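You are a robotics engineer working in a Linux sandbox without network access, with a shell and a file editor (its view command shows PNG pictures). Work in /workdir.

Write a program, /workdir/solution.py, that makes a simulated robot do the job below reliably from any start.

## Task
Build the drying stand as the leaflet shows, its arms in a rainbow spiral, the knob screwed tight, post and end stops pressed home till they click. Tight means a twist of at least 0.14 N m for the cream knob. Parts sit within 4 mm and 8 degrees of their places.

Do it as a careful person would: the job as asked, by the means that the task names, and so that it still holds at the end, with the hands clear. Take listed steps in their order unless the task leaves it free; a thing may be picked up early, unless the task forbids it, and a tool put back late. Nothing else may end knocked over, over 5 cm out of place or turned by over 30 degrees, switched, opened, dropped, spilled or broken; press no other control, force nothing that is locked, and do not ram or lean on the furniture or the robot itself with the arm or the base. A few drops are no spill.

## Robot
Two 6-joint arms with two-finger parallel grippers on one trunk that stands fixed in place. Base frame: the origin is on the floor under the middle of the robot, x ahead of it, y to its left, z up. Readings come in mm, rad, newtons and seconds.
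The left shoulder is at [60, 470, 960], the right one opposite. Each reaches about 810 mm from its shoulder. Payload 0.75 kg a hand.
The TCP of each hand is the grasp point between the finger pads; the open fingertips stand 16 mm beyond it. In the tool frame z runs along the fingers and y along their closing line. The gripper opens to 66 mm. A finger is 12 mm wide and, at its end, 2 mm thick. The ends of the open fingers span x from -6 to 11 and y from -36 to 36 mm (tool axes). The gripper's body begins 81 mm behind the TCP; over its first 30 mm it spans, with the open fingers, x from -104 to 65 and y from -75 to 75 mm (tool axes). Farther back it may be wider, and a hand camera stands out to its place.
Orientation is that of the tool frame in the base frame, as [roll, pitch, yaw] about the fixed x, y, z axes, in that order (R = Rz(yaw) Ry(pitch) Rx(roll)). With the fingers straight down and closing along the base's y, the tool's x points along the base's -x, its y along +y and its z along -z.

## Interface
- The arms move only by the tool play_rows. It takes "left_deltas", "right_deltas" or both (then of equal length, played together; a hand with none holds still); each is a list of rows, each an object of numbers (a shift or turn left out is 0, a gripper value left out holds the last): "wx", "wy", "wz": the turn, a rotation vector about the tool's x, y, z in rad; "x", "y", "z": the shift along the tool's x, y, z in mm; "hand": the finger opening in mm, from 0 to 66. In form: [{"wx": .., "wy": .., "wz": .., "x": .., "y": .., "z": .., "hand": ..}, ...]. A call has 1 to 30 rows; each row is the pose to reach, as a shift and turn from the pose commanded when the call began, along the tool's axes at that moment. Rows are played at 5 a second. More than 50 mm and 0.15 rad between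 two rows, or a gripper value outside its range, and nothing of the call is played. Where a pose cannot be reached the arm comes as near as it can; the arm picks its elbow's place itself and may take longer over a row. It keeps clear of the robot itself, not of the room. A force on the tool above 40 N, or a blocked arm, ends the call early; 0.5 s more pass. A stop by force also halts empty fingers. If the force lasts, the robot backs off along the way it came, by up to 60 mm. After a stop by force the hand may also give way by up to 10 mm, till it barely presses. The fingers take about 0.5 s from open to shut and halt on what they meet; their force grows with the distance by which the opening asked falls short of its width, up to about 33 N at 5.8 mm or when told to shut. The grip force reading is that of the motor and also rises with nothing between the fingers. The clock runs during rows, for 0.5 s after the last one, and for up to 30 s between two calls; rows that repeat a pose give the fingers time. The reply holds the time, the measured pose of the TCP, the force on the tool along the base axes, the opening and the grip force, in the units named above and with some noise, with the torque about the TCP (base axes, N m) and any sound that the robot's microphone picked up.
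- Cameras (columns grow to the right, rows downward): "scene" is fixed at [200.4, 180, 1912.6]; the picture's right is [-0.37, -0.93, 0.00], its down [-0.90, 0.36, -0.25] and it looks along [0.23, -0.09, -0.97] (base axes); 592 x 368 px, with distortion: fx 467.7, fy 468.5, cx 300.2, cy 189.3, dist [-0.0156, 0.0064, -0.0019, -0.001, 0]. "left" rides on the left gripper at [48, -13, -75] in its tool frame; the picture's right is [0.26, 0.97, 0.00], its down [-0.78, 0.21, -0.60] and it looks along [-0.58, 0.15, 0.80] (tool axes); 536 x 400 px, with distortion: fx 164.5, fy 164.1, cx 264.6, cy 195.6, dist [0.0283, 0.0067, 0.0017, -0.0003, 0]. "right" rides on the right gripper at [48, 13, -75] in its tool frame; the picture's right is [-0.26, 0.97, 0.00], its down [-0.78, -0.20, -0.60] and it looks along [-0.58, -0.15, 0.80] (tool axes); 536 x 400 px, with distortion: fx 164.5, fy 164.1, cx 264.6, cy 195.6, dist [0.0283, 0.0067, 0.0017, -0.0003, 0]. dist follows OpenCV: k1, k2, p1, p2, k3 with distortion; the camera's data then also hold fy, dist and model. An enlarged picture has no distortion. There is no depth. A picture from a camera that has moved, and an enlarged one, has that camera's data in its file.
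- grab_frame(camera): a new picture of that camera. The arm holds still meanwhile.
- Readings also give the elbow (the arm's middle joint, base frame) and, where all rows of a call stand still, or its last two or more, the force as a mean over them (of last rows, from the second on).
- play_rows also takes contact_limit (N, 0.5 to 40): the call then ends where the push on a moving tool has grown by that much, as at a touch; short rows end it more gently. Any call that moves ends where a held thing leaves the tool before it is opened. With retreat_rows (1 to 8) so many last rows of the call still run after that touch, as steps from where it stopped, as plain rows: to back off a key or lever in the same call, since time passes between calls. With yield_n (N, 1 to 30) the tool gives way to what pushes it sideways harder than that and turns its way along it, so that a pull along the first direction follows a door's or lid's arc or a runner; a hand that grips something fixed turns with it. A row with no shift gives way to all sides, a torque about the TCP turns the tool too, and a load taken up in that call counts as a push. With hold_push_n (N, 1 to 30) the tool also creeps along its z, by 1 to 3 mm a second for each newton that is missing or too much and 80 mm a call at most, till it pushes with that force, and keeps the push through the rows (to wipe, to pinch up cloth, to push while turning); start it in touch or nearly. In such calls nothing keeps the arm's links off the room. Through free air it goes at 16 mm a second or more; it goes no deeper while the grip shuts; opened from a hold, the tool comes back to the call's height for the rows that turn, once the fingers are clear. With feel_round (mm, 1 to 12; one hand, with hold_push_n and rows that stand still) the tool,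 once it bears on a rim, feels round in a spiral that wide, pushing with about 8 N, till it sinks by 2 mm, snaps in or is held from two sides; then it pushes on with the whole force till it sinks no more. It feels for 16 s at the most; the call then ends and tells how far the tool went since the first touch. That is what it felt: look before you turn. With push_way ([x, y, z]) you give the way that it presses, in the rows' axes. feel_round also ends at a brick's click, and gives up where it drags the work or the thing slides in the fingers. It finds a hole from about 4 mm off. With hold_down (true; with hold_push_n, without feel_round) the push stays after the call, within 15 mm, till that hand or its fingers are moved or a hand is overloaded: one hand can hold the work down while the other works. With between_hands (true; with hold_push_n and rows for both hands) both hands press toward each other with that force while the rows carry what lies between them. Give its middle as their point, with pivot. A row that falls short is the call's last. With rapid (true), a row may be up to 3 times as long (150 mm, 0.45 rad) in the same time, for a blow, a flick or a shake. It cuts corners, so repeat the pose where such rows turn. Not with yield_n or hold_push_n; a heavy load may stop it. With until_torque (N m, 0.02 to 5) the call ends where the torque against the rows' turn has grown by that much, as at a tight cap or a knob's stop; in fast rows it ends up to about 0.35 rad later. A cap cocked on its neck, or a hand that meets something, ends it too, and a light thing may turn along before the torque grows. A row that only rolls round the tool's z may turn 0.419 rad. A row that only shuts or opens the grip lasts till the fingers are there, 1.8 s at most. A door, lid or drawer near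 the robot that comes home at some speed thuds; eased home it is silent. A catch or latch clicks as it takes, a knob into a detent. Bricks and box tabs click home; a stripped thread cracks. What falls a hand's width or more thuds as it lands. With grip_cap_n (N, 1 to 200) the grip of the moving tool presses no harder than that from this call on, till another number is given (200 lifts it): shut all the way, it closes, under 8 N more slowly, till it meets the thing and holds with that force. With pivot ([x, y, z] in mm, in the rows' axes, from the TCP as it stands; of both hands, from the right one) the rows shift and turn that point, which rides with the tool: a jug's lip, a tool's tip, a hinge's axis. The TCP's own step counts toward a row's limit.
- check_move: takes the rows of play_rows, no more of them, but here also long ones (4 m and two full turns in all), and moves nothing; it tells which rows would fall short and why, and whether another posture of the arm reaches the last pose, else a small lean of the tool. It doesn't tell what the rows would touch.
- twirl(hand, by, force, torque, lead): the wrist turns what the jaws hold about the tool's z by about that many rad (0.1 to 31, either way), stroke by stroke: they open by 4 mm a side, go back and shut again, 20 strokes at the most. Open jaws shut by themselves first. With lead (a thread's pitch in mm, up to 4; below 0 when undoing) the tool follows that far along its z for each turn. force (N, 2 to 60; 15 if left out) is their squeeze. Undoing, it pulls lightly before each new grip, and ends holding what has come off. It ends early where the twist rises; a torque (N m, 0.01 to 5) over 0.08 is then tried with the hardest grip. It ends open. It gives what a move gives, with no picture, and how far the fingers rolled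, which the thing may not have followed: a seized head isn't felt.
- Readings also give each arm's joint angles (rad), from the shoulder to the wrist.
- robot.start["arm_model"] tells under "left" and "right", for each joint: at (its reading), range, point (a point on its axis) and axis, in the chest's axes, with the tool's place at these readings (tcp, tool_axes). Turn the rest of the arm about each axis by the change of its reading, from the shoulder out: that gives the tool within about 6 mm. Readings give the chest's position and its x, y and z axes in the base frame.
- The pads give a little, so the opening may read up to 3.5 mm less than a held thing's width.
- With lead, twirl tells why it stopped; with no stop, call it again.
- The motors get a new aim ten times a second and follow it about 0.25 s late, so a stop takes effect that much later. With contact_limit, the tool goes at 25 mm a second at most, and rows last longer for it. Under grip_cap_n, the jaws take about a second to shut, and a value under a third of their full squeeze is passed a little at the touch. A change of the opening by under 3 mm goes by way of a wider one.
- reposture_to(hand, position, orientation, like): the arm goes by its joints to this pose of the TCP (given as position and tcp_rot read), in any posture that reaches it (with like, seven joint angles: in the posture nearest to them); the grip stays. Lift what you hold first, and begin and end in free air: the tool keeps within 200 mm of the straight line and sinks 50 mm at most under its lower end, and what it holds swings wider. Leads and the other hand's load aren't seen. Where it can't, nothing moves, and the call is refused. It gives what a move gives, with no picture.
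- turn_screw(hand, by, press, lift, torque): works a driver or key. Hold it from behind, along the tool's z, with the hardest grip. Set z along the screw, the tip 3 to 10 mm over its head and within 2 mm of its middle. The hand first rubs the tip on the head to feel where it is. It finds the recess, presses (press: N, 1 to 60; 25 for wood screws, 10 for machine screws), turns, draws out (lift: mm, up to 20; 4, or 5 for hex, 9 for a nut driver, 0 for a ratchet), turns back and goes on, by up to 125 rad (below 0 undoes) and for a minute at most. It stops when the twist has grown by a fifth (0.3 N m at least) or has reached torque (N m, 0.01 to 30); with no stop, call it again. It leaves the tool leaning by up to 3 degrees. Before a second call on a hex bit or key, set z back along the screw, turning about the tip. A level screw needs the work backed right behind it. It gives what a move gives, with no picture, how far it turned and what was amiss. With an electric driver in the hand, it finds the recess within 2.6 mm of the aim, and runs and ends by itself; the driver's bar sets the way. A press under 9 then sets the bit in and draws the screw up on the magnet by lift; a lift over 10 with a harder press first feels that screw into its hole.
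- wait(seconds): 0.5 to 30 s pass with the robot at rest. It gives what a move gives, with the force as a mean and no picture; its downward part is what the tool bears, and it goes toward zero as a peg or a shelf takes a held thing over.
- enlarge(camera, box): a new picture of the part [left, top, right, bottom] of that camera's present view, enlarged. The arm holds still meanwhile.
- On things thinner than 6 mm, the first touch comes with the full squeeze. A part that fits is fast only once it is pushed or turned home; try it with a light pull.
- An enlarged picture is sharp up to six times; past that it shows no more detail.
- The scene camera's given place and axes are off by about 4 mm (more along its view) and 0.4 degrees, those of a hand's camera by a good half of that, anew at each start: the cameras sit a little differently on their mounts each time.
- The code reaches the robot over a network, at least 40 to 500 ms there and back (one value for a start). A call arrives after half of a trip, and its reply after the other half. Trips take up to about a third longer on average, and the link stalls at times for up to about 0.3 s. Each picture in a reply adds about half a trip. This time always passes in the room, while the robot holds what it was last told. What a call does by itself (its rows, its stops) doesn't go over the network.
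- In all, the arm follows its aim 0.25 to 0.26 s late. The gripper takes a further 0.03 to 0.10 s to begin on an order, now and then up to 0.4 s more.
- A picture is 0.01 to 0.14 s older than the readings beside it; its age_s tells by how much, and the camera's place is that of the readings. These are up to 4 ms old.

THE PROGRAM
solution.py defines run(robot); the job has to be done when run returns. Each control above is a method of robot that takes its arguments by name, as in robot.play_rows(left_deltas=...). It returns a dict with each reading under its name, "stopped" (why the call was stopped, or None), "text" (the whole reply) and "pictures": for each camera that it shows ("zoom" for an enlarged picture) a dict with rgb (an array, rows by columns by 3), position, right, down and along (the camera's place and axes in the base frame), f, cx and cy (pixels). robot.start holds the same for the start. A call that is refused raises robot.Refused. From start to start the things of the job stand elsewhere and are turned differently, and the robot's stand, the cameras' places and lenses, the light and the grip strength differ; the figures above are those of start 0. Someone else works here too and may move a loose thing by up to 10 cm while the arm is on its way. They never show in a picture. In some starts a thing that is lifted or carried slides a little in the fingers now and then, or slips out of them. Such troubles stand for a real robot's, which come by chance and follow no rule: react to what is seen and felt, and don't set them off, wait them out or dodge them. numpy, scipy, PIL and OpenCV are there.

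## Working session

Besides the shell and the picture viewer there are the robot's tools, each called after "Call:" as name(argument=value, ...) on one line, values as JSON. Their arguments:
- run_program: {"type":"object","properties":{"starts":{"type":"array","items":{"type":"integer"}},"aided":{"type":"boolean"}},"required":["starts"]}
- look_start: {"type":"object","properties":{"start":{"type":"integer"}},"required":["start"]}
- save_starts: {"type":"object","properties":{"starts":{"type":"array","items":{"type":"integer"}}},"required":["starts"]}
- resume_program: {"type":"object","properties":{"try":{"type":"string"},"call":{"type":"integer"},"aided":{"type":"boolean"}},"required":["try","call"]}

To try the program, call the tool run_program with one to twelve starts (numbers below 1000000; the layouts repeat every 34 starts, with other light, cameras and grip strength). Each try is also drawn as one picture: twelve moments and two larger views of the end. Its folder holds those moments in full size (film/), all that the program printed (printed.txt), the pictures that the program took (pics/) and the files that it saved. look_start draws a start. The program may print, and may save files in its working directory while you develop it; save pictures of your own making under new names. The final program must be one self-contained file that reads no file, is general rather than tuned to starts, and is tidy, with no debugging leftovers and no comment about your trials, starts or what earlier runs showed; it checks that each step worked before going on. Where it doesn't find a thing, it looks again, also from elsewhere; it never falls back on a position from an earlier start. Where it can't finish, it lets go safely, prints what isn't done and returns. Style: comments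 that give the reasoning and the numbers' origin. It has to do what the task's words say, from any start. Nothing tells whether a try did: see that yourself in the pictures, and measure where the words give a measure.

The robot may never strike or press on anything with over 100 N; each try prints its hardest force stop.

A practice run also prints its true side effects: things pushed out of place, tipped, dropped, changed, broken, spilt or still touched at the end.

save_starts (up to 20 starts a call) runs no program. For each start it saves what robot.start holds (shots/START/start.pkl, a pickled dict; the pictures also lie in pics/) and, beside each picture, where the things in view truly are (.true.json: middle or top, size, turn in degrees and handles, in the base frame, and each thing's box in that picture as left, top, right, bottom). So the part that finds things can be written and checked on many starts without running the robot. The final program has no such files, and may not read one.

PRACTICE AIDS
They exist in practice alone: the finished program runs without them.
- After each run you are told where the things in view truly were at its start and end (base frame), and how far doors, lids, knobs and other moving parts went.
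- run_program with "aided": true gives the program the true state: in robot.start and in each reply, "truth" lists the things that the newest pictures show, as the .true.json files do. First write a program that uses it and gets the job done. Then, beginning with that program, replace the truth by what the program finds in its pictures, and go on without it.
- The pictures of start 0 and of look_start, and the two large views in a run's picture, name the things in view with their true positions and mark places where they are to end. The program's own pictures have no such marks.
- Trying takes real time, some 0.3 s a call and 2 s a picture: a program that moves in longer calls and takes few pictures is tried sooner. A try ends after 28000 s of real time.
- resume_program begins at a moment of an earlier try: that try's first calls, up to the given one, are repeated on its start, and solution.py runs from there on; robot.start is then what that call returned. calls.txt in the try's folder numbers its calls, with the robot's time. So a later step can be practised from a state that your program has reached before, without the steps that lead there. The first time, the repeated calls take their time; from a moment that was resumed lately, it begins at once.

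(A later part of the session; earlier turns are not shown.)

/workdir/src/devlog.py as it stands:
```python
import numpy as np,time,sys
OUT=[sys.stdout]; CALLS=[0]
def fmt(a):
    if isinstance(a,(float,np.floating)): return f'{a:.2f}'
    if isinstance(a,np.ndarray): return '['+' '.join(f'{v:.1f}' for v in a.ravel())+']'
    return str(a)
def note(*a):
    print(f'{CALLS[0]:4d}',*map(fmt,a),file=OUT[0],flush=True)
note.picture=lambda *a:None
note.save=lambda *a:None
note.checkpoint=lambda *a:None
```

```bash
cut -c1-190 /workdir/runs/039_start0/log.txt | tail -80; echo; cat /workdir/dev/script.py; cat /workdir/dev/kn.py
```

```text
 680 RESUMED /workdir/dev/ck/032_start0_680.npy 0.20
 681 fit 0.84 [-2.8 -2.2 -0.7]
 682 fit 0.84 [-2.7 -2.2 -0.7]
 683 shut q6 -2.6944 lag6 2.1 M [-6.0 -14.0 -1.0] F [-4.2 0.6 -0.2] open 30.20 15.40 tool [465.5 -511.3 967.1]
 685   turn q6 -2.6943 lag6 10.0 M [2.5 15.0 13.5] F [-1.5 -0.2 2.1] open 30.20 14.90 tool [465.7 -511.3 967.0]
 686 REPLY play_rows None ['heard: pop']
 687   turn q6 -2.6762 lag6 -0.1 M [11.5 4.5 6.5] F [-2.3 0.1 0.2] open 30.20 15.50 tool [466.0 -511.7 967.1]
 690 fit 0.81 [-2.5 -2.3 -0.9]
 691 fit 0.81 [-2.5 -2.3 -0.9]
 692 CHECKPOINT popped clock 1049.00 real 38
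 693 shut q6 -2.6882 lag6 -0.1 M [-6.0 -15.0 -1.0] F [-2.9 0.3 -0.0] open 29.50 32.80 tool [466.5 -511.3 967.1]
 694 push 8 0 0 q6 -2.6884 lag6 1.5 M [-1.0 7.0 -4.0] F [0.7 -0.2 7.9] open 29.50 32.60 tool [466.7 -511.4 966.8]
 695 push 14 0 0 q6 -2.6903 lag6 3.4 M [5.0 -2.0 -2.0] F [2.0 -0.8 14.8] open 29.50 32.90 tool [466.7 -511.5 966.7]
 696 push 20 0 0 q6 -2.6894 lag6 2.5 M [-4.0 2.0 -2.0] F [2.3 0.1 21.8] open 29.50 33.10 tool [467.1 -511.5 966.5]
 697 push 20 4 0 q6 -2.6897 lag6 2.7 M [-1.0 -8.0 -1.0] F [-3.9 0.8 17.9] open 29.50 32.90 tool [468.0 -511.5 966.4]
 698 push 20 0 4 q6 -2.6912 lag6 4.3 M [-17.0 -8.0 13.0] F [1.3 -2.3 19.5] open 29.50 33.50 tool [467.8 -507.3 966.4]
 699 push 20 -4 0 q6 -2.6903 lag6 3.4 M [7.0 -36.0 15.0] F [3.1 1.1 18.1] open 29.50 33.00 tool [465.7 -508.0 966.0]
 700 push 20 0 -4 q6 -2.6910 lag6 4.1 M [23.0 -12.0 8.0] F [0.6 3.6 17.8] open 29.50 33.20 tool [466.1 -513.1 965.8]
 701 push 26 0 0 q6 -2.6915 lag6 4.6 M [1.0 -17.0 2.0] F [-1.8 1.2 23.2] open 29.50 33.50 tool [466.1 -513.3 965.6]
 702 push 26 4 0 q6 -2.6909 lag6 4.0 M [-5.0 -3.0 2.0] F [-4.4 0.6 23.7] open 29.20 32.80 tool [467.3 -512.4 965.3]
 703 push 26 -4 0 q6 -2.6910 lag6 4.1 M [-3.0 -25.0 -2.0] F [5.6 -0.6 27.6] open 29.20 33.60 tool [467.1 -512.4 965.2]
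 704 push 32 0 0 q6 -2.6926 lag6 5.7 M [2.0 -6.0 6.0] F [3.0 0.9 30.1] open 29.20 33.00 tool [466.8 -512.7 965.0]
 705 push 32 4 0 q6 -2.6934 lag6 6.5 M [-1.0 -11.0 4.0] F [0.3 0.3 29.1] open 29.20 32.90 tool [467.3 -512.8 964.8]
 706 push 32 -4 0 q6 -2.6914 lag6 4.5 M [6.0 -38.0 9.0] F [0.2 1.0 28.8] open 29.20 33.00 tool [465.8 -512.4 964.5]
 707 fit 0.74 [-3.3 -3.2 -1.5]
 710 fit 0.78 [-2.7 -2.6 -1.0]
 713 end q6 -2.6920 lag6 1.9 M [3.8 3.5 3.0] F [3.7 -0.9 0.4] open 48.20 0.00 tool [465.4 -513.0 964.4]
 713 END real 129 clock 1069.30

from kn import *
def script(job):
    P=job.parts; R=job.right; part=P['knob']; part.pose=shift(*part.pose[:3,3])
    look(job); look(job)
    R.play([R.aim]*6,0,grip_cap_n=16); st(R,'shut')
    for k in range(8):
        roll(R,.008,hold=0); pop='pop' in R.said; st(R,'  turn',1)
        if pop: break
    roll(R,-.012); R.fingers(48); look(job); look(job); note.checkpoint(job,'popped')
    R.play([R.aim]*4,0,grip_cap_n=200); st(R,'shut')
    q=R.q.copy()
    for F,x,y in [(8,0,0),(14,0,0),(20,0,0),(20,4,0),(20,0,4),(20,-4,0),(20,0,-4),(26,0,0),(26,4,0),(26,-4,0),(32,0,0),(32,4,0),(32,-4,0)]:
        R.play([R.rest(q)+R.lag(q,[x,y,-F],TIP)]*2); st(R,f'push {F} {x} {y}')
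        if 'snap' in R.said: break
    look(job)
    R.play([R.rest(R.q)]*2); R.fingers(48); look(job); st(R,'end',3)
from harness import *
def roll(R,angle,step=.4,hold=1,**o):
    n=int(np.ceil(abs(angle)/step)); rows=[{'wz':angle*(k+1)/n} for k in range(n)]+[{'wz':angle}]*hold
    rep=R.robot.play_rows(right_deltas=rows,**o); return R.played(rep,R.aim+[0,0,0,0,0,angle])
def st(R,l,n=0):
    M=[R.moment]
    for k in range(n): R.read(R.robot.wait(seconds=.5)); M.append(R.moment)
    note(l,'q6 %.4f'%R.q[5],'lag6 %.1f'%((R.aim-R.q)[5]*1000),'M',np.mean(M,0)*100,'F',R.force,'open',R.opening,R.robot.last['right_gripper_force'],'tool',R.tool()[:3,3])
def look(job):
    R=job.right; part=job.parts['knob']; seat=job.temp[0]
    v=R.picture(ball(carry(seat,[0,0,10]),28))
    m,a,b=refine([v],[(part.shape,part.pose)],shift(*part.middle),[2,2,2,.003,.003,.01],[1,1,1,.001,.001,0]); part.pose=shift(*(m@part.pose)[:3,3])
    note('fit',a,(part.pose-seat)[:3,3]); note.picture(v,[(part.shape,part.pose)],'knob')
def back(job):
    R=job.right; part=job.parts['knob']
    R.fingers(48); R.load=None; roll(R,-2.7-R.q[5]); look(job)
    goal=shift(*(carry(part.pose,[0,0,15])[0]-carry(R.tool(),[0,0,5])[0]))@R.tool()
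    R.settle(goal,np.array([0,0,5.]),.6)
```

```bash
cd /workdir/src; wc -l *.py; cat a_geometry.py b_arm.py
```

```text
   78 a_geometry.py
  174 b_arm.py
  196 c_shapes.py
  162 d_views.py
   11 devlog.py
  158 e_finding.py
  186 f_world.py
  213 g_planning.py
  218 h_hand.py
  387 i_job.py
 1783 total
import functools
import itertools

import cv2
import numpy as np
from scipy.optimize import linear_sum_assignment
from scipy.spatial import ConvexHull
from scipy.spatial.distance import cdist
from scipy.spatial.transform import Rotation

DEG = np.pi / 180
UP = np.array([0.0, 0.0, 1.0])

from devlog import note  # dev


class Trouble(Exception):
    """A step did not work out; the caller looks again and tries anew."""


# ------------------------------------------------------------------ poses
# A pose is a 4 x 4 matrix (mm). These helpers also take stacks of poses.

def turn(axis, angle):
    """The pose that turns about x (0), y (1) or z (2)."""
    angle = np.asarray(angle, float)
    pose = np.tile(np.eye(4), angle.shape + (1, 1))
    i, j = (axis + 1) % 3, (axis + 2) % 3
    pose[..., i, i] = pose[..., j, j] = np.cos(angle)
    pose[..., j, i] = np.sin(angle)
    pose[..., i, j] = -np.sin(angle)
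    return pose


def shift(x=0.0, y=0.0, z=0.0):
    pose = np.tile(np.eye(4), np.broadcast(x, y, z).shape + (1, 1))
    pose[..., 0, 3], pose[..., 1, 3], pose[..., 2, 3] = x, y, z
    return pose


def inv(pose):
    back = np.swapaxes(pose, -1, -2).copy()
    back[..., 3, :3] = 0
    back[..., :3, 3] = -(back[..., :3, :3] @ pose[..., :3, 3:])[..., 0]
    return back


def carry(pose, points):
    """Points given in the pose's own frame, in the outer frame."""
    return np.atleast_2d(points) @ np.swapaxes(pose[..., :3, :3], -1, -2) + pose[..., None, :3, 3]


def twist(six):
    """The pose for a shift and a rotation vector."""
    pose = shift(*six[:3])
    pose[:3, :3] = cv2.Rodrigues(np.array(six[3:], float))[0]
    return pose


def untwist(pose):
    return np.concatenate([pose[..., :3, 3], Rotation.from_matrix(pose[..., :3, :3]).as_rotvec()], -1)


def heading(pose):
    return np.arctan2(pose[1, 0], pose[0, 0])


def lean(pose):
    return np.arccos(np.clip(pose[2, 2], -1, 1))


def wrap(angle, period=2 * np.pi):
    return (angle + period / 2) % period - period / 2


def pointing(bearing, tilt, roll=0.0):
    """Fingers down, then swung by tilt towards the bearing. With no roll, the camera is behind them."""
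    return turn(2, bearing) @ turn(1, np.pi - np.asarray(tilt)) @ turn(2, roll)
from a_geometry import *

# -------------------------------------------------------------------- arms
# Link lengths and joint ranges are those of robot.start["arm_model"]. The left arm counts
# three of its joints the other way round; here both are counted like the right one.
SHOULDER = {"left": np.array([60.0, 470.0, 960.0]), "right": np.array([60.0, -470.0, 960.0])}
SENSE = {"left": np.array([-1, 1, 1, -1, 1, -1]), "right": np.ones(6)}
UPPER_ARM, FOREARM, HAND_LENGTH = np.array([60.0, 300.0]), 300.0, 199.8
# Kept some degrees inside the ranges. The wrist stays bent: straight, it has no sideways motion.
LOWEST = np.array([-100, -70, 22, -165, 16, -165]) * DEG
HIGHEST = np.array([100, 66, 165, 165, 120, 165]) * DEG
# A joint rests behind its aim by its friction, and below it by its sag for each 300 mm of
# lever that the hand's weight has on it (rad; the aim less the reading, moving either way).
FRICTION = np.array([4.0, 9.5, 7.0, 2.0, 2.0, 4.5]) / 1000
SAG = np.array([0.0, 11.5, 9.0, 0.0, 0.0, 0.0]) / 1000
# The motors' torque for each radian of lag (N mm), from the force readings beside that lag.
STIFFNESS = np.array([70, 200, 230, 88, 122, 21]) * 1000.0
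# Spread of what the readings miss: joint zeros, the base's place and tilt, the camera's
# mount, and the links' bending under the hand's weight.
ERROR_SPREAD = np.r_[[0.03] * 6, [2.0] * 3, [0.012] * 2, [2.5] * 3, [0.004] * 3, [0.006] * 4]


def links(q):
    """The frames of the six joints and of the TCP, seen from the shoulder."""
    q = np.moveaxis(q, -1, 0)
    frames = [turn(2, q[0])]
    for step in (turn(1, q[1]), shift(UPPER_ARM[0], 0, UPPER_ARM[1]) @ turn(1, q[2] - np.pi / 2),
                 shift(FOREARM) @ turn(0, q[3]), turn(1, q[4]), turn(0, q[5]),
                 shift(HAND_LENGTH) @ turn(1, np.pi / 2)):
        frames.append(frames[-1] @ step)
    return frames


def jacobian(q, point):
    """How a point of the tool moves (rows 0 to 2) and the tool turns (3 to 5) with each joint."""
    frames = links(q)
    place = carry(frames[6], point)[..., 0, :]
    axes = np.stack([f[..., :3, i] for f, i in zip(frames, (2, 1, 1, 0, 1, 0))], -1)
    arms = np.stack([place - f[..., :3, 3] for f in frames[:6]], -1)
    return np.concatenate([np.cross(axes, arms, axis=-2), axes], -2)


def levers(q):
    """The lever of the hand's weight on each joint, in units of 300 mm."""
    return jacobian(q, [-12.0, 0.0, -130.0])[..., 2, :] / 300


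def joints_for(pose, branch=1):
    """Joint angles for poses seen from the shoulder; NaN where they are out of reach."""
    wrist = pose[..., :3, 3] - HAND_LENGTH * pose[..., :3, 2]
    far, upper = np.linalg.norm(wrist, axis=-1), np.linalg.norm(UPPER_ARM)
    crank = np.arctan2(*UPPER_ARM)
    with np.errstate(invalid="ignore"):
        at_shoulder = np.arccos((upper ** 2 + far ** 2 - FOREARM ** 2) / (2 * upper * far))
        at_elbow = np.arccos((upper ** 2 + FOREARM ** 2 - far ** 2) / (2 * upper * FOREARM))
    q0 = np.arctan2(wrist[..., 1], wrist[..., 0])
    q1 = np.arctan2(np.hypot(wrist[..., 0], wrist[..., 1]), wrist[..., 2]) - at_shoulder - crank
    q2 = np.pi - at_elbow + crank
    m = inv(turn(2, q0) @ turn(1, q1 + q2 - np.pi / 2)) @ pose @ turn(1, -np.pi / 2)
    return np.stack([q0, q1, q2, np.arctan2(branch * m[..., 1, 0], -branch * m[..., 2, 0]),
                     branch * np.arccos(np.clip(m[..., 0, 0], -1, 1)),
                     np.arctan2(branch * m[..., 0, 1], branch * m[..., 0, 2])], -1)


def between(a, b, pace=1.0):
    """Joint angles from a to b, in rows within the 50 mm and 0.15 rad that a row may have."""
    poses = links(np.linspace(a, b, 11))[6]
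    steps = untwist(inv(poses[:-1]) @ poses[1:])
    rows = 10 * (np.linalg.norm(steps.reshape(-1, 2, 3), axis=2) / [47, 0.14]).max()
    count = max(int(np.ceil(rows / pace)), 1)
    return a + np.arange(1, count + 1)[:, None] / count * (b - a)


class Arm:
    """One arm: its readings, what they miss (errors), and moves that allow for its soft joints."""

    def __init__(self, robot, side):
        self.robot, self.side = robot, side
        self.errors = np.zeros(len(ERROR_SPREAD))
        self.bias, self.clicks = np.zeros(6), 0
        self.read(robot.start)
        self.aim = self.q.copy()
        self.mount = inv(self.as_read) @ camera_pose(robot.start["pictures"][side])

    def read(self, reply):
        side = self.side
        self.as_read = shift(*reply[side + "_position"])
        self.as_read[:3, :3] = Rotation.from_euler("xyz", reply[side + "_tcp_rot"]).as_matrix()
        # The pose is given more finely than the joint angles are.
        rough = np.delete(reply[side + "_joint angles"], 2) * SENSE[side]
        fine = joints_for(shift(*-SHOULDER[side]) @ self.as_read, 1 if rough[4] > 0 else -1)
        self.q = fine if np.all(np.abs(fine - rough) < 0.02) else rough
        self.opening = reply[side + "_opening"]
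        self.force = np.array(reply.get(side + "_mean force", reply[side + "_force"]))
        self.moment = np.array(reply[side + "_moment"])
        self.said = reply.get("text", "")
        self.clicks += any(sound in line for line in self.said.splitlines() if line.startswith("heard")
                           for sound in ("snap", "click"))

    def base(self, errors):
        return shift(*SHOULDER[self.side]) @ twist(np.r_[errors[6:11], 0])

    def tool(self, q=None, errors=None):
        """Where the tool truly is at these readings."""
        q = self.q if q is None else q
        errors = self.errors if errors is None else errors
        return self.base(errors) @ links(q + errors[:6] + np.r_[0, errors[17:], 0] * levers(q))[6]

    def lens(self, errors=None):
        """The camera in the tool's frame."""
        return twist((self.errors if errors is None else errors)[11:17]) @ self.mount

    def solve(self, pose):
        """The readings at which the tool truly has this pose; NaN where it can't."""
        q = joints_for(inv(self.base(self.errors)) @ pose) - self.errors[:6]
        q = q - np.r_[0, self.errors[17:], 0] * levers(q)
        return np.where(((q >= LOWEST) & (q <= HIGHEST)).all(-1, keepdims=True), q, np.nan)

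    def rest(self, q):
        """The aim about which the joints rest at q."""
        return q + SAG * levers(q) + self.bias

    def lag(self, q, force, point):
        """How far the aim must lead for this point of the tool to press with this force."""
        return np.asarray(force, float) @ jacobian(q, point)[..., :3, :] / STIFFNESS

    def rows(self, aims, opening=None):
        steps = inv(links(self.aim)[6]) @ links(np.atleast_2d(aims))[6]
        rows = [dict(zip(("x", "y", "z", "wx", "wy", "wz"), step)) for step in untwist(steps).tolist()]
        if opening is not None:
            rows[0]["hand"] = float(opening)
        return rows

    def play(self, aims, opening=None, **options):
        """Give the motors these aims, one a row. Returns why the rows were stopped, or None."""
        aims = np.concatenate([between(a, b) for a, b in itertools.pairwise([self.aim, *np.atleast_2d(aims)])])
        for first in range(0, len(aims), 30):
            part = aims[first:first + 30]
            reply = self.robot.play_rows(**{self.side + "_deltas": self.rows(part, opening)}, **options)
            if self.played(reply, part[-1]):
                return reply["stopped"] or "the arm fell short"
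        return None

    def follow(self, path, opening=None, **options):
        """Bring the readings along this path: each joint's aim leads it by its friction."""
        lead, aims = np.zeros(6), []
        for a, b in itertools.pairwise([self.q, *path]):
            lead = np.clip(lead + (b - a) / 0.002, -1, 1)
            aims.append(self.rest(b) + lead * FRICTION)
        return self.play(aims + aims[-1:], opening, **options)

    def played(self, reply, aim):
        """Take in a reply. After a stop the robot has dropped the aim for the measured pose."""
        self.read(reply)
        cut = bool(reply["stopped"]) or np.abs(self.q - aim)[:3].max() > 0.3
        self.aim = (self.q if cut else aim).copy()
        return cut

    def reposture(self, q):
        """A move to a pose given outright, after which the aim is known again."""
        pose = shift(*SHOULDER[self.side]) @ links(q)[6]
        reply = self.robot.reposture_to(
            hand=self.side, position=pose[:3, 3].tolist(),
            orientation=Rotation.from_matrix(pose[:3, :3]).as_euler("xyz").tolist(),
            like=np.insert(q * SENSE[self.side], 2, 0).tolist())
        self.bias[:] = 0
        self.played(reply, q)


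def camera_pose(picture):
    pose = shift(*picture["position"])
    u, _, v = np.linalg.svd(np.c_[picture["right"], picture["down"], picture["along"]])
    pose[:3, :3] = u @ v
    return pose
```

```bash
cd /workdir/src; cat c_shapes.py d_views.py
```

```text
from b_arm import *

# ------------------------------------------------------------------ shapes


class Shape:
    """What a thing looks like: its sharp edges, its round sides, and solids that hide what is behind."""

    def __init__(self):
        self.edges = np.zeros((0, 13))  # point, tangent, the normals of both faces, hollow or not
        self.sides, self.solids, self.blocks = [], [], []

    def block(self, radius, top, a=(0, 0), b=None):
        """Room that the thing takes up: an upright cylinder, drawn out from a to b."""
        self.blocks.append((np.array(a, float), np.array(a if b is None else b, float), radius, top))
        return self

    def distance(self, points):
        """How far points in the shape's own frame are from its blocks; below zero inside."""
        gaps = []
        for a, b, radius, top in self.blocks:
            along = np.clip((points[..., :2] - a) @ (b - a) / ((b - a) @ (b - a) + 1e-9), 0, 1)
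            aside = np.linalg.norm(points[..., :2] - a - along[..., None] * (b - a), axis=-1) - radius
            above = np.abs(points[..., 2] - top / 2) - top / 2
            gaps.append(np.where((aside > 0) & (above > 0), np.hypot(aside, above), np.maximum(aside, above)))
        return np.min(gaps, axis=0)

    def add_edge(self, points, tangent, normal_a, normal_b, hollow=False):
        columns = [np.broadcast_to(v, points.shape) for v in (points, tangent, normal_a, normal_b)]
        self.edges = np.r_[self.edges, np.c_[(*columns, np.full(len(points), float(hollow)))]]

    def line(self, a, b, normal_a=UP, normal_b=UP, step=1.2):
        a, b = np.array(a, float), np.array(b, float)
        length = np.linalg.norm(b - a)
        count = int(np.clip(length / step, 2, 40))  # few on long edges, so that the ends count too
        self.add_edge(a + np.outer((np.arange(count) + 0.5) / count, b - a), (b - a) / length,
                      normal_a, normal_b)
        return self

    def solid(self, corners, inset=0.15):
        """A convex solid, a little inside the true one so that it doesn't hide its own edges."""
        planes = np.unique(ConvexHull(corners).equations.round(4), axis=0)
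        self.solids.append((planes[:, :3], planes[:, 3] + inset, np.array(corners, float)))
        return self

    def turned(self, profile, x=0.0, hexagon=False, smooth=(), solid=True):
        """A round body or a hexagon with a flat facing x. The profile (radius, height) runs
        outwards, up and inwards; its ends only give normals, and smooth names corners with no edge."""
        profile = np.array(profile, float)
        runs = np.diff(profile, axis=0)
        normals = np.c_[runs[:, 1], -runs[:, 0]] / np.linalg.norm(runs, axis=1)[:, None]
        middle = np.array([x, 0.0, 0.0])

        def swept(pair, angle):
            return np.stack(np.broadcast_arrays(pair[0] * np.cos(angle), pair[0] * np.sin(angle), pair[1]), -1)

        flats = np.arange(6) * 60 * DEG
        corners = profile / [np.cos(30 * DEG), 1]
        for i in set(range(1, len(profile) - 1)) - set(smooth):
            if hexagon:
                for a in flats:
                    self.line(swept(corners[i], a - 30 * DEG), swept(corners[i], a + 30 * DEG),
                              swept(normals[i - 1], a), swept(normals[i], a))
            else:
                a = np.linspace(0, 2 * np.pi, int(np.clip(7 * profile[i, 0], 24, 160)), endpoint=False)
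                hollow = runs[i - 1, 0] * runs[i, 1] < runs[i - 1, 1] * runs[i, 0]
                self.add_edge(middle + swept(profile[i], a), swept((1, 0), a + np.pi / 2),
                              swept(normals[i - 1], a), swept(normals[i], a), hollow)
        for i in np.nonzero(runs[:, 1] > 1.3)[0]:
            if hexagon:
                for a in flats:
                    self.line(swept(corners[i], a + 30 * DEG), swept(corners[i + 1], a + 30 * DEG),
                              swept(normals[i], a), swept(normals[i], a + 60 * DEG))
                rings = [swept(p, flats + 30 * DEG) for p in corners[i:i + 2]]
            else:
                self.sides.append((middle, profile[i], profile[i + 1]))
                rings = [middle + swept(p, np.arange(16) * np.pi / 8) for p in profile[i:i + 2]]
            if solid:
                self.solid(np.concatenate(rings))
        return self

    def outline(self, eye):
        """Points and tangents of the edges that face the eye, all in the shape's own frame."""
        sight = eye - self.edges[:, :3]
        sight /= np.linalg.norm(sight, axis=1)[:, None]
        facing = np.stack([(sight * self.edges[:, k:k + 3]).sum(1) for k in (6, 9)])
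        seen = np.where(self.edges[:, 12] > 0, facing.min(0) > 0.05, facing.max(0) > 0.02)
        rows = [self.edges[seen, :6]]
        for middle, low, high in self.sides:
            e = eye - middle
            slope = (high[0] - low[0]) / (high[1] - low[1])
            ratio = (low[0] + slope * (e[2] - low[1])) / max(np.hypot(e[0], e[1]), 1e-6)
            if abs(ratio) < 0.98:
                count = max(int(high[1] - low[1]), 1)
                for a in np.arctan2(e[1], e[0]) + np.array([-1, 1]) * np.arccos(ratio):
                    start, end = (middle + [r * np.cos(a), r * np.sin(a), z] for r, z in (low, high))
                    rows.append(np.c_[start + np.outer((np.arange(count) + 0.5) / count, end - start),
                                      np.tile((end - start) / np.linalg.norm(end - start), (count, 1))])
        rows = np.concatenate(rows)
        rows = rows[~self.hides(rows[:, :3], eye)]
        return rows[:, :3], rows[:, 3:]

    def hides(self, points, eye):
        hidden = np.zeros(len(points), bool)
        for normals, offsets, _ in self.solids:
            height = points @ normals.T + offsets
            rise = normals @ eye + offsets - height
            with np.errstate(divide="ignore", invalid="ignore"):
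                crossing = -height / rise
            enters = np.where(rise < 0, crossing, 0).max(1, initial=0)
            hidden |= enters < np.where(rise >= 0, crossing, 1).min(1, initial=1)
        return hidden

    def middle(self):
        return (self.edges[:, :3].min(0) + self.edges[:, :3].max(0)) / 2

    def radius(self):
        return np.linalg.norm(self.edges[:, :3] - self.middle, axis=1).max()


def box(low, high):
    return np.array(list(itertools.product(*zip(low, high))), float)


# A finger from its tip up, 1 mm larger than it is: the tool's z, its x from and to, its thickness.
FINGER = np.array([(17.5, -7.5, 8.5, 3.2), (-30, -22, 16.5, 22.5), (-38, -25, 18, 24), (-41, -26, 24.5, 25),
                   (-49, -28, 28, 25.5), (-57, -24, 25, 25.5), (-76, -19, 22, 25.5)])


def finger_points(sections, opening):
    """Points round these sections of a finger. Its pad slopes by 4 degrees: shut, only the tips touch."""
    return np.array([(x, opening / 2 + y, z) for z, back, front, thick in sections
                     for x in (back, 0, front) for y in (0.06 * (16 - z) - 0.3, thick)])


def fingers_shape(opening):
    shape = Shape()
    for corners in (finger_points(FINGER[:3], opening), finger_points(FINGER[2:], opening)):
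        shape.solid(corners, 0).solid(corners * [1, -1, 1], 0)
    return shape


# The kit, measured in enlarged pictures (mm). Each origin is the middle of the underside.
ARM_LENGTH, HUB_HEIGHT, PAD_HEIGHT, PEG_TOP = 114.5, 18.0, 12.6, 21.5
BOSS_HEIGHT, POST_LENGTH, STUD_START = 40.0, 214.0, 195.5
MAT_SIZE, MAT_TOP, TABLE_TOP = np.array([360.0, 850.0]), 736.0, 730.0
STUD = [(4, 194), (4, STUD_START), (4, 212.8), (2.9, POST_LENGTH), (0, POST_LENGTH)]
PEG = [(0, 0), (8.7, 0), (8.7, PAD_HEIGHT), (3.15, PAD_HEIGHT), (3.15, 19.5), (2, PEG_TOP), (0, PEG_TOP)]


def arm_shape():
    shape = Shape().turned([(0, 0), (15, 0), (15, 17.3), (14.4, 17.9), (0, 17.9)])
    shape.turned([(9, 17.9), (7.26, 17.9), (7.26, 0)], hexagon=True)
    shape.turned(PEG, x=ARM_LENGTH, smooth=[4])
    for side in (-1, 1):
        shape.line((16, side * 4.1, 12.1), (104, side * 4.1, 12.1), (0, side, 0), UP, step=2)
        shape.line((16, side * 4.1, 0), (104, side * 4.1, 0), (0, side, 0), -UP, step=2)
    shape.block(15, HUB_HEIGHT).block(4.1, 12.1, b=(ARM_LENGTH, 0)).block(8.7, PEG_TOP, (ARM_LENGTH, 0))
    return shape.solid(box((10, -4.1, -0.1), (107, 4.1, 12.1)))


def plate_shape(size, height):
    shape = Shape()
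    corners = np.array([(-1, -1, 1), (1, -1, 1), (1, 1, 1), (-1, 1, 1)]) * np.r_[np.divide(size, 2), height]
    for a, b in zip(corners, np.roll(corners, 1, axis=0)):
        shape.line(a, b, step=2)
    return shape


SHAPES = {
    "foot": Shape().turned([(0, 1.8), (70, 1.8), (70, 11.1), (19, 14), (17.06, 39), (16.06, 40), (0, 40)], smooth=[3])
    .turned([(9, 40), (7.27, 40), (7.27, 35)], hexagon=True).block(70, 13).block(18.5, BOSS_HEIGHT),
    "post": Shape().turned([(0, 0), (5.7, 0), (7, 2), (7, 189), (4.2, STUD_START), (0, STUD_START)], hexagon=True)
    .turned(STUD, smooth=[1]).block(8, 192).block(4, POST_LENGTH),
    "stud": Shape().turned(STUD, smooth=[1]),
    "peg": Shape().turned(PEG, x=ARM_LENGTH, smooth=[4]),
    "dish": Shape().turned([(0, 1.9), (56, 1.9), (57, 18), (53.85, 18), (51.85, 3), (8.6, 3), (8.6, 0)],
                           smooth=[4], solid=False).block(57, 18)
    .solid([(54 * np.cos(a), 54 * np.sin(a), z) for a in np.arange(16) * np.pi / 8 for z in (0, 2.9)]),
    "sleeve": Shape().turned([(8.6, 5), (8.6, 0), (12.4, 0), (13, 0.6), (13, 59.4), (12.4, 60), (8.6, 60), (8.6, 55)])
    .block(13, 60),
    "arm": arm_shape(),
    "collar": Shape().turned([(4.5, 3), (4.5, 0.6), (5.1, 0), (14.4, 0), (15, 0.6), (15, 8.4), (14.4, 9), (5.1, 9),
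                              (4.5, 8.4), (4.5, 5)]).block(15, 9),
    "knob": Shape().turned([(0, 1.8), (16.15, 1.8), (16.15, 20), (14.9, 22), (0, 22)], smooth=[2]).block(16.7, 22),
    "stop": Shape().turned([(0, 1.2), (9.5, 1.2), (9.5, 16), (8.07, 19.5), (0, 19.5)], smooth=[2]).block(9.5, 19.5),
    "socket": Shape().turned([(17.06, 39), (16.06, 40), (7.27, 40)]).turned([(9, 40), (7.27, 40), (7.27, 35)], hexagon=True),
    "cradle": plate_shape((214, 44), 3).block(24, 3, (-90, 0), (90, 0))
    .block(6.5, 25, (-62, -16), (-62, 16)).block(6.5, 25, (62, -16), (62, 16)),
    "mat": plate_shape(MAT_SIZE, 0),
    # The leaflet stands 25 mm or more behind the mat, and low things lie on both sides of it.
    "behind": Shape().block(100, 330, (310, -130), (310, 190)).block(100, 50, (300, -420), (300, 480))
    .block(100, 60, (-50, 575), (150, 575)),
}
from c_shapes import *

# ---------------------------------------------------- pictures and edge fits


class View:
    """A picture of a hand's camera, with the readings at which it was taken."""

    def __init__(self, picture, arm):
        self.arm, self.rgb, self.blurs = arm, picture["rgb"], {}
        self.size = np.array(self.rgb.shape[1::-1])
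        self.focal = np.array([picture["f"], picture.get("fy", picture["f"])])
        self.centre = np.array([picture["cx"], picture["cy"]])
        self.distortion = picture.get("dist")
        self.q = joints_for(shift(*-SHOULDER[arm.side]) @ camera_pose(picture) @ inv(arm.mount))
        self.fingers = fingers_shape(arm.opening)
        self.screens = [(self.fingers, np.eye(4))]  # what rides on the tool and hides things

    def pose(self):
        return self.arm.tool(self.q) @ self.arm.lens()

    def pixels(self, points):
        """Where points given in the camera's frame lie in the picture."""
        x, y = np.moveaxis(points[..., :2] / np.maximum(points[..., 2:], 1e-3), -1, 0)
        if self.distortion is not None:
            k1, k2, p1, p2 = self.distortion[:4]
            x, y = np.clip(x, -3, 3), np.clip(y, -3, 3)
            r2 = x * x + y * y
            gain = 1 + k1 * r2 + k2 * r2 * r2
            x, y = (x * gain + 2 * p1 * x * y + p2 * (r2 + 2 * x * x),
                    y * gain + 2 * p2 * x * y + p1 * (r2 + 2 * y * y))
        return np.stack([x, y], -1) * self.focal + self.centre

    def within(self, pixels, border=3):
        return ((pixels > border) & (pixels < self.size - 1 - border)).all(-1)

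    def blurred(self, sigma):
        if sigma not in self.blurs:
            self.blurs[sigma] = cv2.GaussianBlur(self.rgb, (0, 0), sigma)
        return self.blurs[sigma]

    def open_area(self):
        """255 where neither a finger nor the picture's border is."""
        area = np.full(self.rgb.shape[:2], 255, np.uint8)
        for _, _, corners in self.fingers.solids:
            points = np.concatenate([corners[:, None] * (1 - t) + corners[None] * t for t in (0, 0.25, 0.5)])
            points = carry(inv(self.arm.lens()), points.reshape(-1, 3))
            pixels = np.clip(self.pixels(points[points[:, 2] > 5]), -2e4, 2e4)
            cv2.fillConvexPoly(area, cv2.convexHull(pixels.astype(np.int32)), 0)
        grow = 2 * int(self.focal[0] / 50) + 1
        return cv2.erode(area, np.ones((grow, grow), np.uint8), borderValue=0)

    def sighted(self, shape, pose, others=(), gap=3):
        """The shape's edge points that can be seen, about gap pixels apart; poses are the camera's."""
        points, tangents = shape.outline(inv(pose)[:3, 3])
        near = carry(pose, points)
        pixels = self.pixels(near)
        keep = np.nonzero((near[:, 2] > 15) & self.within(pixels))[0]
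        keep = keep[np.unique((pixels[keep] / gap).astype(int) @ [1, 10000], return_index=True)[1]]
        for other, place in [*((s, inv(self.arm.lens()) @ p) for s, p in self.screens), *others]:
            if len(keep):
                back = inv(place)
                keep = keep[~other.hides(carry(back, near[keep]), back[:3, 3])]
        return points[keep], tangents[keep]

    def edges_across(self, pixels, normals, reach):
        """For each point the four clearest edges along its normal: their offsets and clearness (0 to 1)."""
        offsets, clearness = np.zeros((2, len(pixels), 4))
        levels = np.clip(np.ceil(np.log2(reach / 4)), 0, 4).astype(int)
        for level in np.unique(levels):
            k = levels == level
            step, sigma = ((0.5, 0.7), (0.7, 0.8), (1.0, 1.2), (2.0, 2.0), (3.0, 3.0))[level]
            count = int(4 * 2 ** level / step) + 2
            along = np.arange(-count, count + 1) * step
            lines = []
            for aside in np.array([-1, 0, 1]) * (1.5 * sigma + 0.5):
                xy = (pixels[k] + aside * normals[k, ::-1] * [1, -1])[:, None] + along[:, None] * normals[k, None]
                lines.append(cv2.remap(self.blurred(sigma), xy.astype(np.float32), None,
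                                       cv2.INTER_LINEAR if level else cv2.INTER_CUBIC,
                                       borderMode=cv2.BORDER_REPLICATE).astype(np.float32))
            profile = sum(lines) / 3
            slope = np.linalg.norm(profile[:, 2:] - profile[:, :-2], axis=2) * (sigma + 0.6) / (2 * step)
            # An edge that runs another way also changes the picture along the expected one.
            askew = np.linalg.norm(lines[0] - lines[2], axis=2)[:, 2:-2] * (sigma + 0.6) / (3 * sigma + 1)
            before, here, after = slope[:, :-2], slope[:, 1:-1], slope[:, 2:]
            peak = (here >= before) & (here > after) & (np.abs(along[2:-2]) <= reach[k, None] + step)
            clear = peak * here ** 2 / (here ** 2 + 5 ** 2 + 4 * askew ** 2)  # grain gives slopes up to 5
            place = along[2:-2] + step * np.clip(
                0.5 * (before - after) / np.minimum(before - 2 * here + after, -1e-6), -0.5, 0.5)
            best = np.argsort(-clear, axis=1)[:, :4]
            offsets[k], clearness[k] = np.take_along_axis(place, best, 1), np.take_along_axis(clear, best, 1)
        return offsets, clearness


def in_the_way(shapes, poses, i):
    """The shapes whose bounding balls may hide shape i from the camera."""
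    middles = np.array([carry(p, s.middle)[0] for s, p in zip(shapes, poses)])
    far = np.linalg.norm(middles, axis=1)
    radii = np.array([s.radius for s in shapes])
    cones = np.arcsin(np.minimum(radii / far, 1))
    apart = np.arccos(np.clip(middles @ middles[i] / far / far[i], -1, 1))
    close = (apart < cones + cones[i]) & (far - radii < far[i] + radii[i])
    return [(shapes[k], poses[k]) for k in np.nonzero(close)[0] if k != i and shapes[k].solids]


def fit(views, shapes, model, spread, search=None, rounds=6, wanted=None, start=0.0):
    """Find the numbers x for which the shapes' edges lie on those in the pictures.

    model(x) gives each shape's pose in each camera; spread is how far x may be from zero, and
    search how far the first round looks. Shapes past the first `wanted` only hide others.
    Returns x and, for each view and shape, how many points lie on an edge and how many there are."""
    wanted = wanted or len(shapes)
    x, prior = np.zeros(len(spread)) + start, np.diag(1.0 / np.square(spread))
    search = np.asarray(spread if search is None else search)
    for done in range(rounds):
        poses = model(x)
        if done in (0, rounds // 2):
            slopes = np.array([(model(x + e) - poses) / e.sum() for e in np.diag(spread) * 1e-3])
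            sighted = [(v, i, *view.sighted(shapes[i], poses[v, i], in_the_way(shapes, poses[v], i)))
                       for v, view in enumerate(views) for i in range(wanted) if may_show(view, shapes[i], poses[v, i])]
            sighted = [s for s in sighted if len(s[2]) >= 4]
        if not sighted:
            return x, *np.zeros((2, len(views), wanted))
        found = []
        for v, i, points, tangents in sighted:
            near = carry(poses[v, i], points)
            pixels = views[v].pixels(near)
            moves = (views[v].pixels(near + 0.01 * np.eye(3)[:, None]) - pixels) / 0.01
            normals = np.einsum("kpu,pk->pu", moves, tangents @ poses[v, i, :3, :3].T)[:, ::-1] * [-1, 1]
            normals /= np.linalg.norm(normals, axis=1)[:, None] + 1e-9
            across = np.einsum("kpu,pu->pk", moves, normals)
            rows = (across[:, :, None] * np.c_[points, np.ones(len(points))][:, None]).reshape(-1, 12)
            rows = rows @ slopes[:, v, i, :3].reshape(-1, 12).T
            # The band in which edges count narrows from round to round, down to 0.7 pixels.
            band = 0.7 + np.linalg.norm(rows * search, axis=1) * 0.5 ** done * (done < rounds - 1)
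            found.append((rows, band, np.full(len(rows), v * wanted + i),
                          *views[v].edges_across(pixels, normals, np.minimum(2.5 * band + 1, 60))))
        rows, band, owner, offsets, clearness = (np.concatenate(a) for a in zip(*found))
        step = np.zeros(len(x))
        for narrowing in (1, 0.9, 0.8, 0.7, 0.6, 0.6):
            width = np.maximum(band * narrowing, 0.7)
            votes = clearness * np.exp(-0.5 * ((offsets - (rows @ step)[:, None]) / width[:, None]) ** 2)
            total = votes.sum(1)
            weight = total / (total + 0.15) / (0.6 ** 2 + (width - 0.7) ** 2)
            information = prior + rows.T @ (rows * weight[:, None])
            step = np.linalg.solve(information,
                                   rows.T @ (weight * (votes * offsets).sum(1) / (total + 1e-9)) - prior @ x)
        x = x + step
    hits = (clearness * np.exp(-0.5 * (offsets - (rows @ step)[:, None]) ** 2)).max(1)
    fit.cov = np.linalg.inv(information)  # dev
    return x, *(np.bincount(owner, w, len(views) * wanted).reshape(-1, wanted) for w in (hits, None))


def may_show(view, shape, pose):
    """Is the shape's bounding ball in the picture, and near enough for 2.5 mm a pixel?"""
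    middle = carry(pose, shape.middle)[0]
    if np.linalg.norm(middle) < 1.5 * shape.radius:
        return True
    margin = 2 * shape.radius * view.focal[0] / max(middle[2], 1)
    return (-shape.radius < middle[2] < 2.5 * view.focal[0] + shape.radius
            and view.within(view.pixels(middle), -margin))
```

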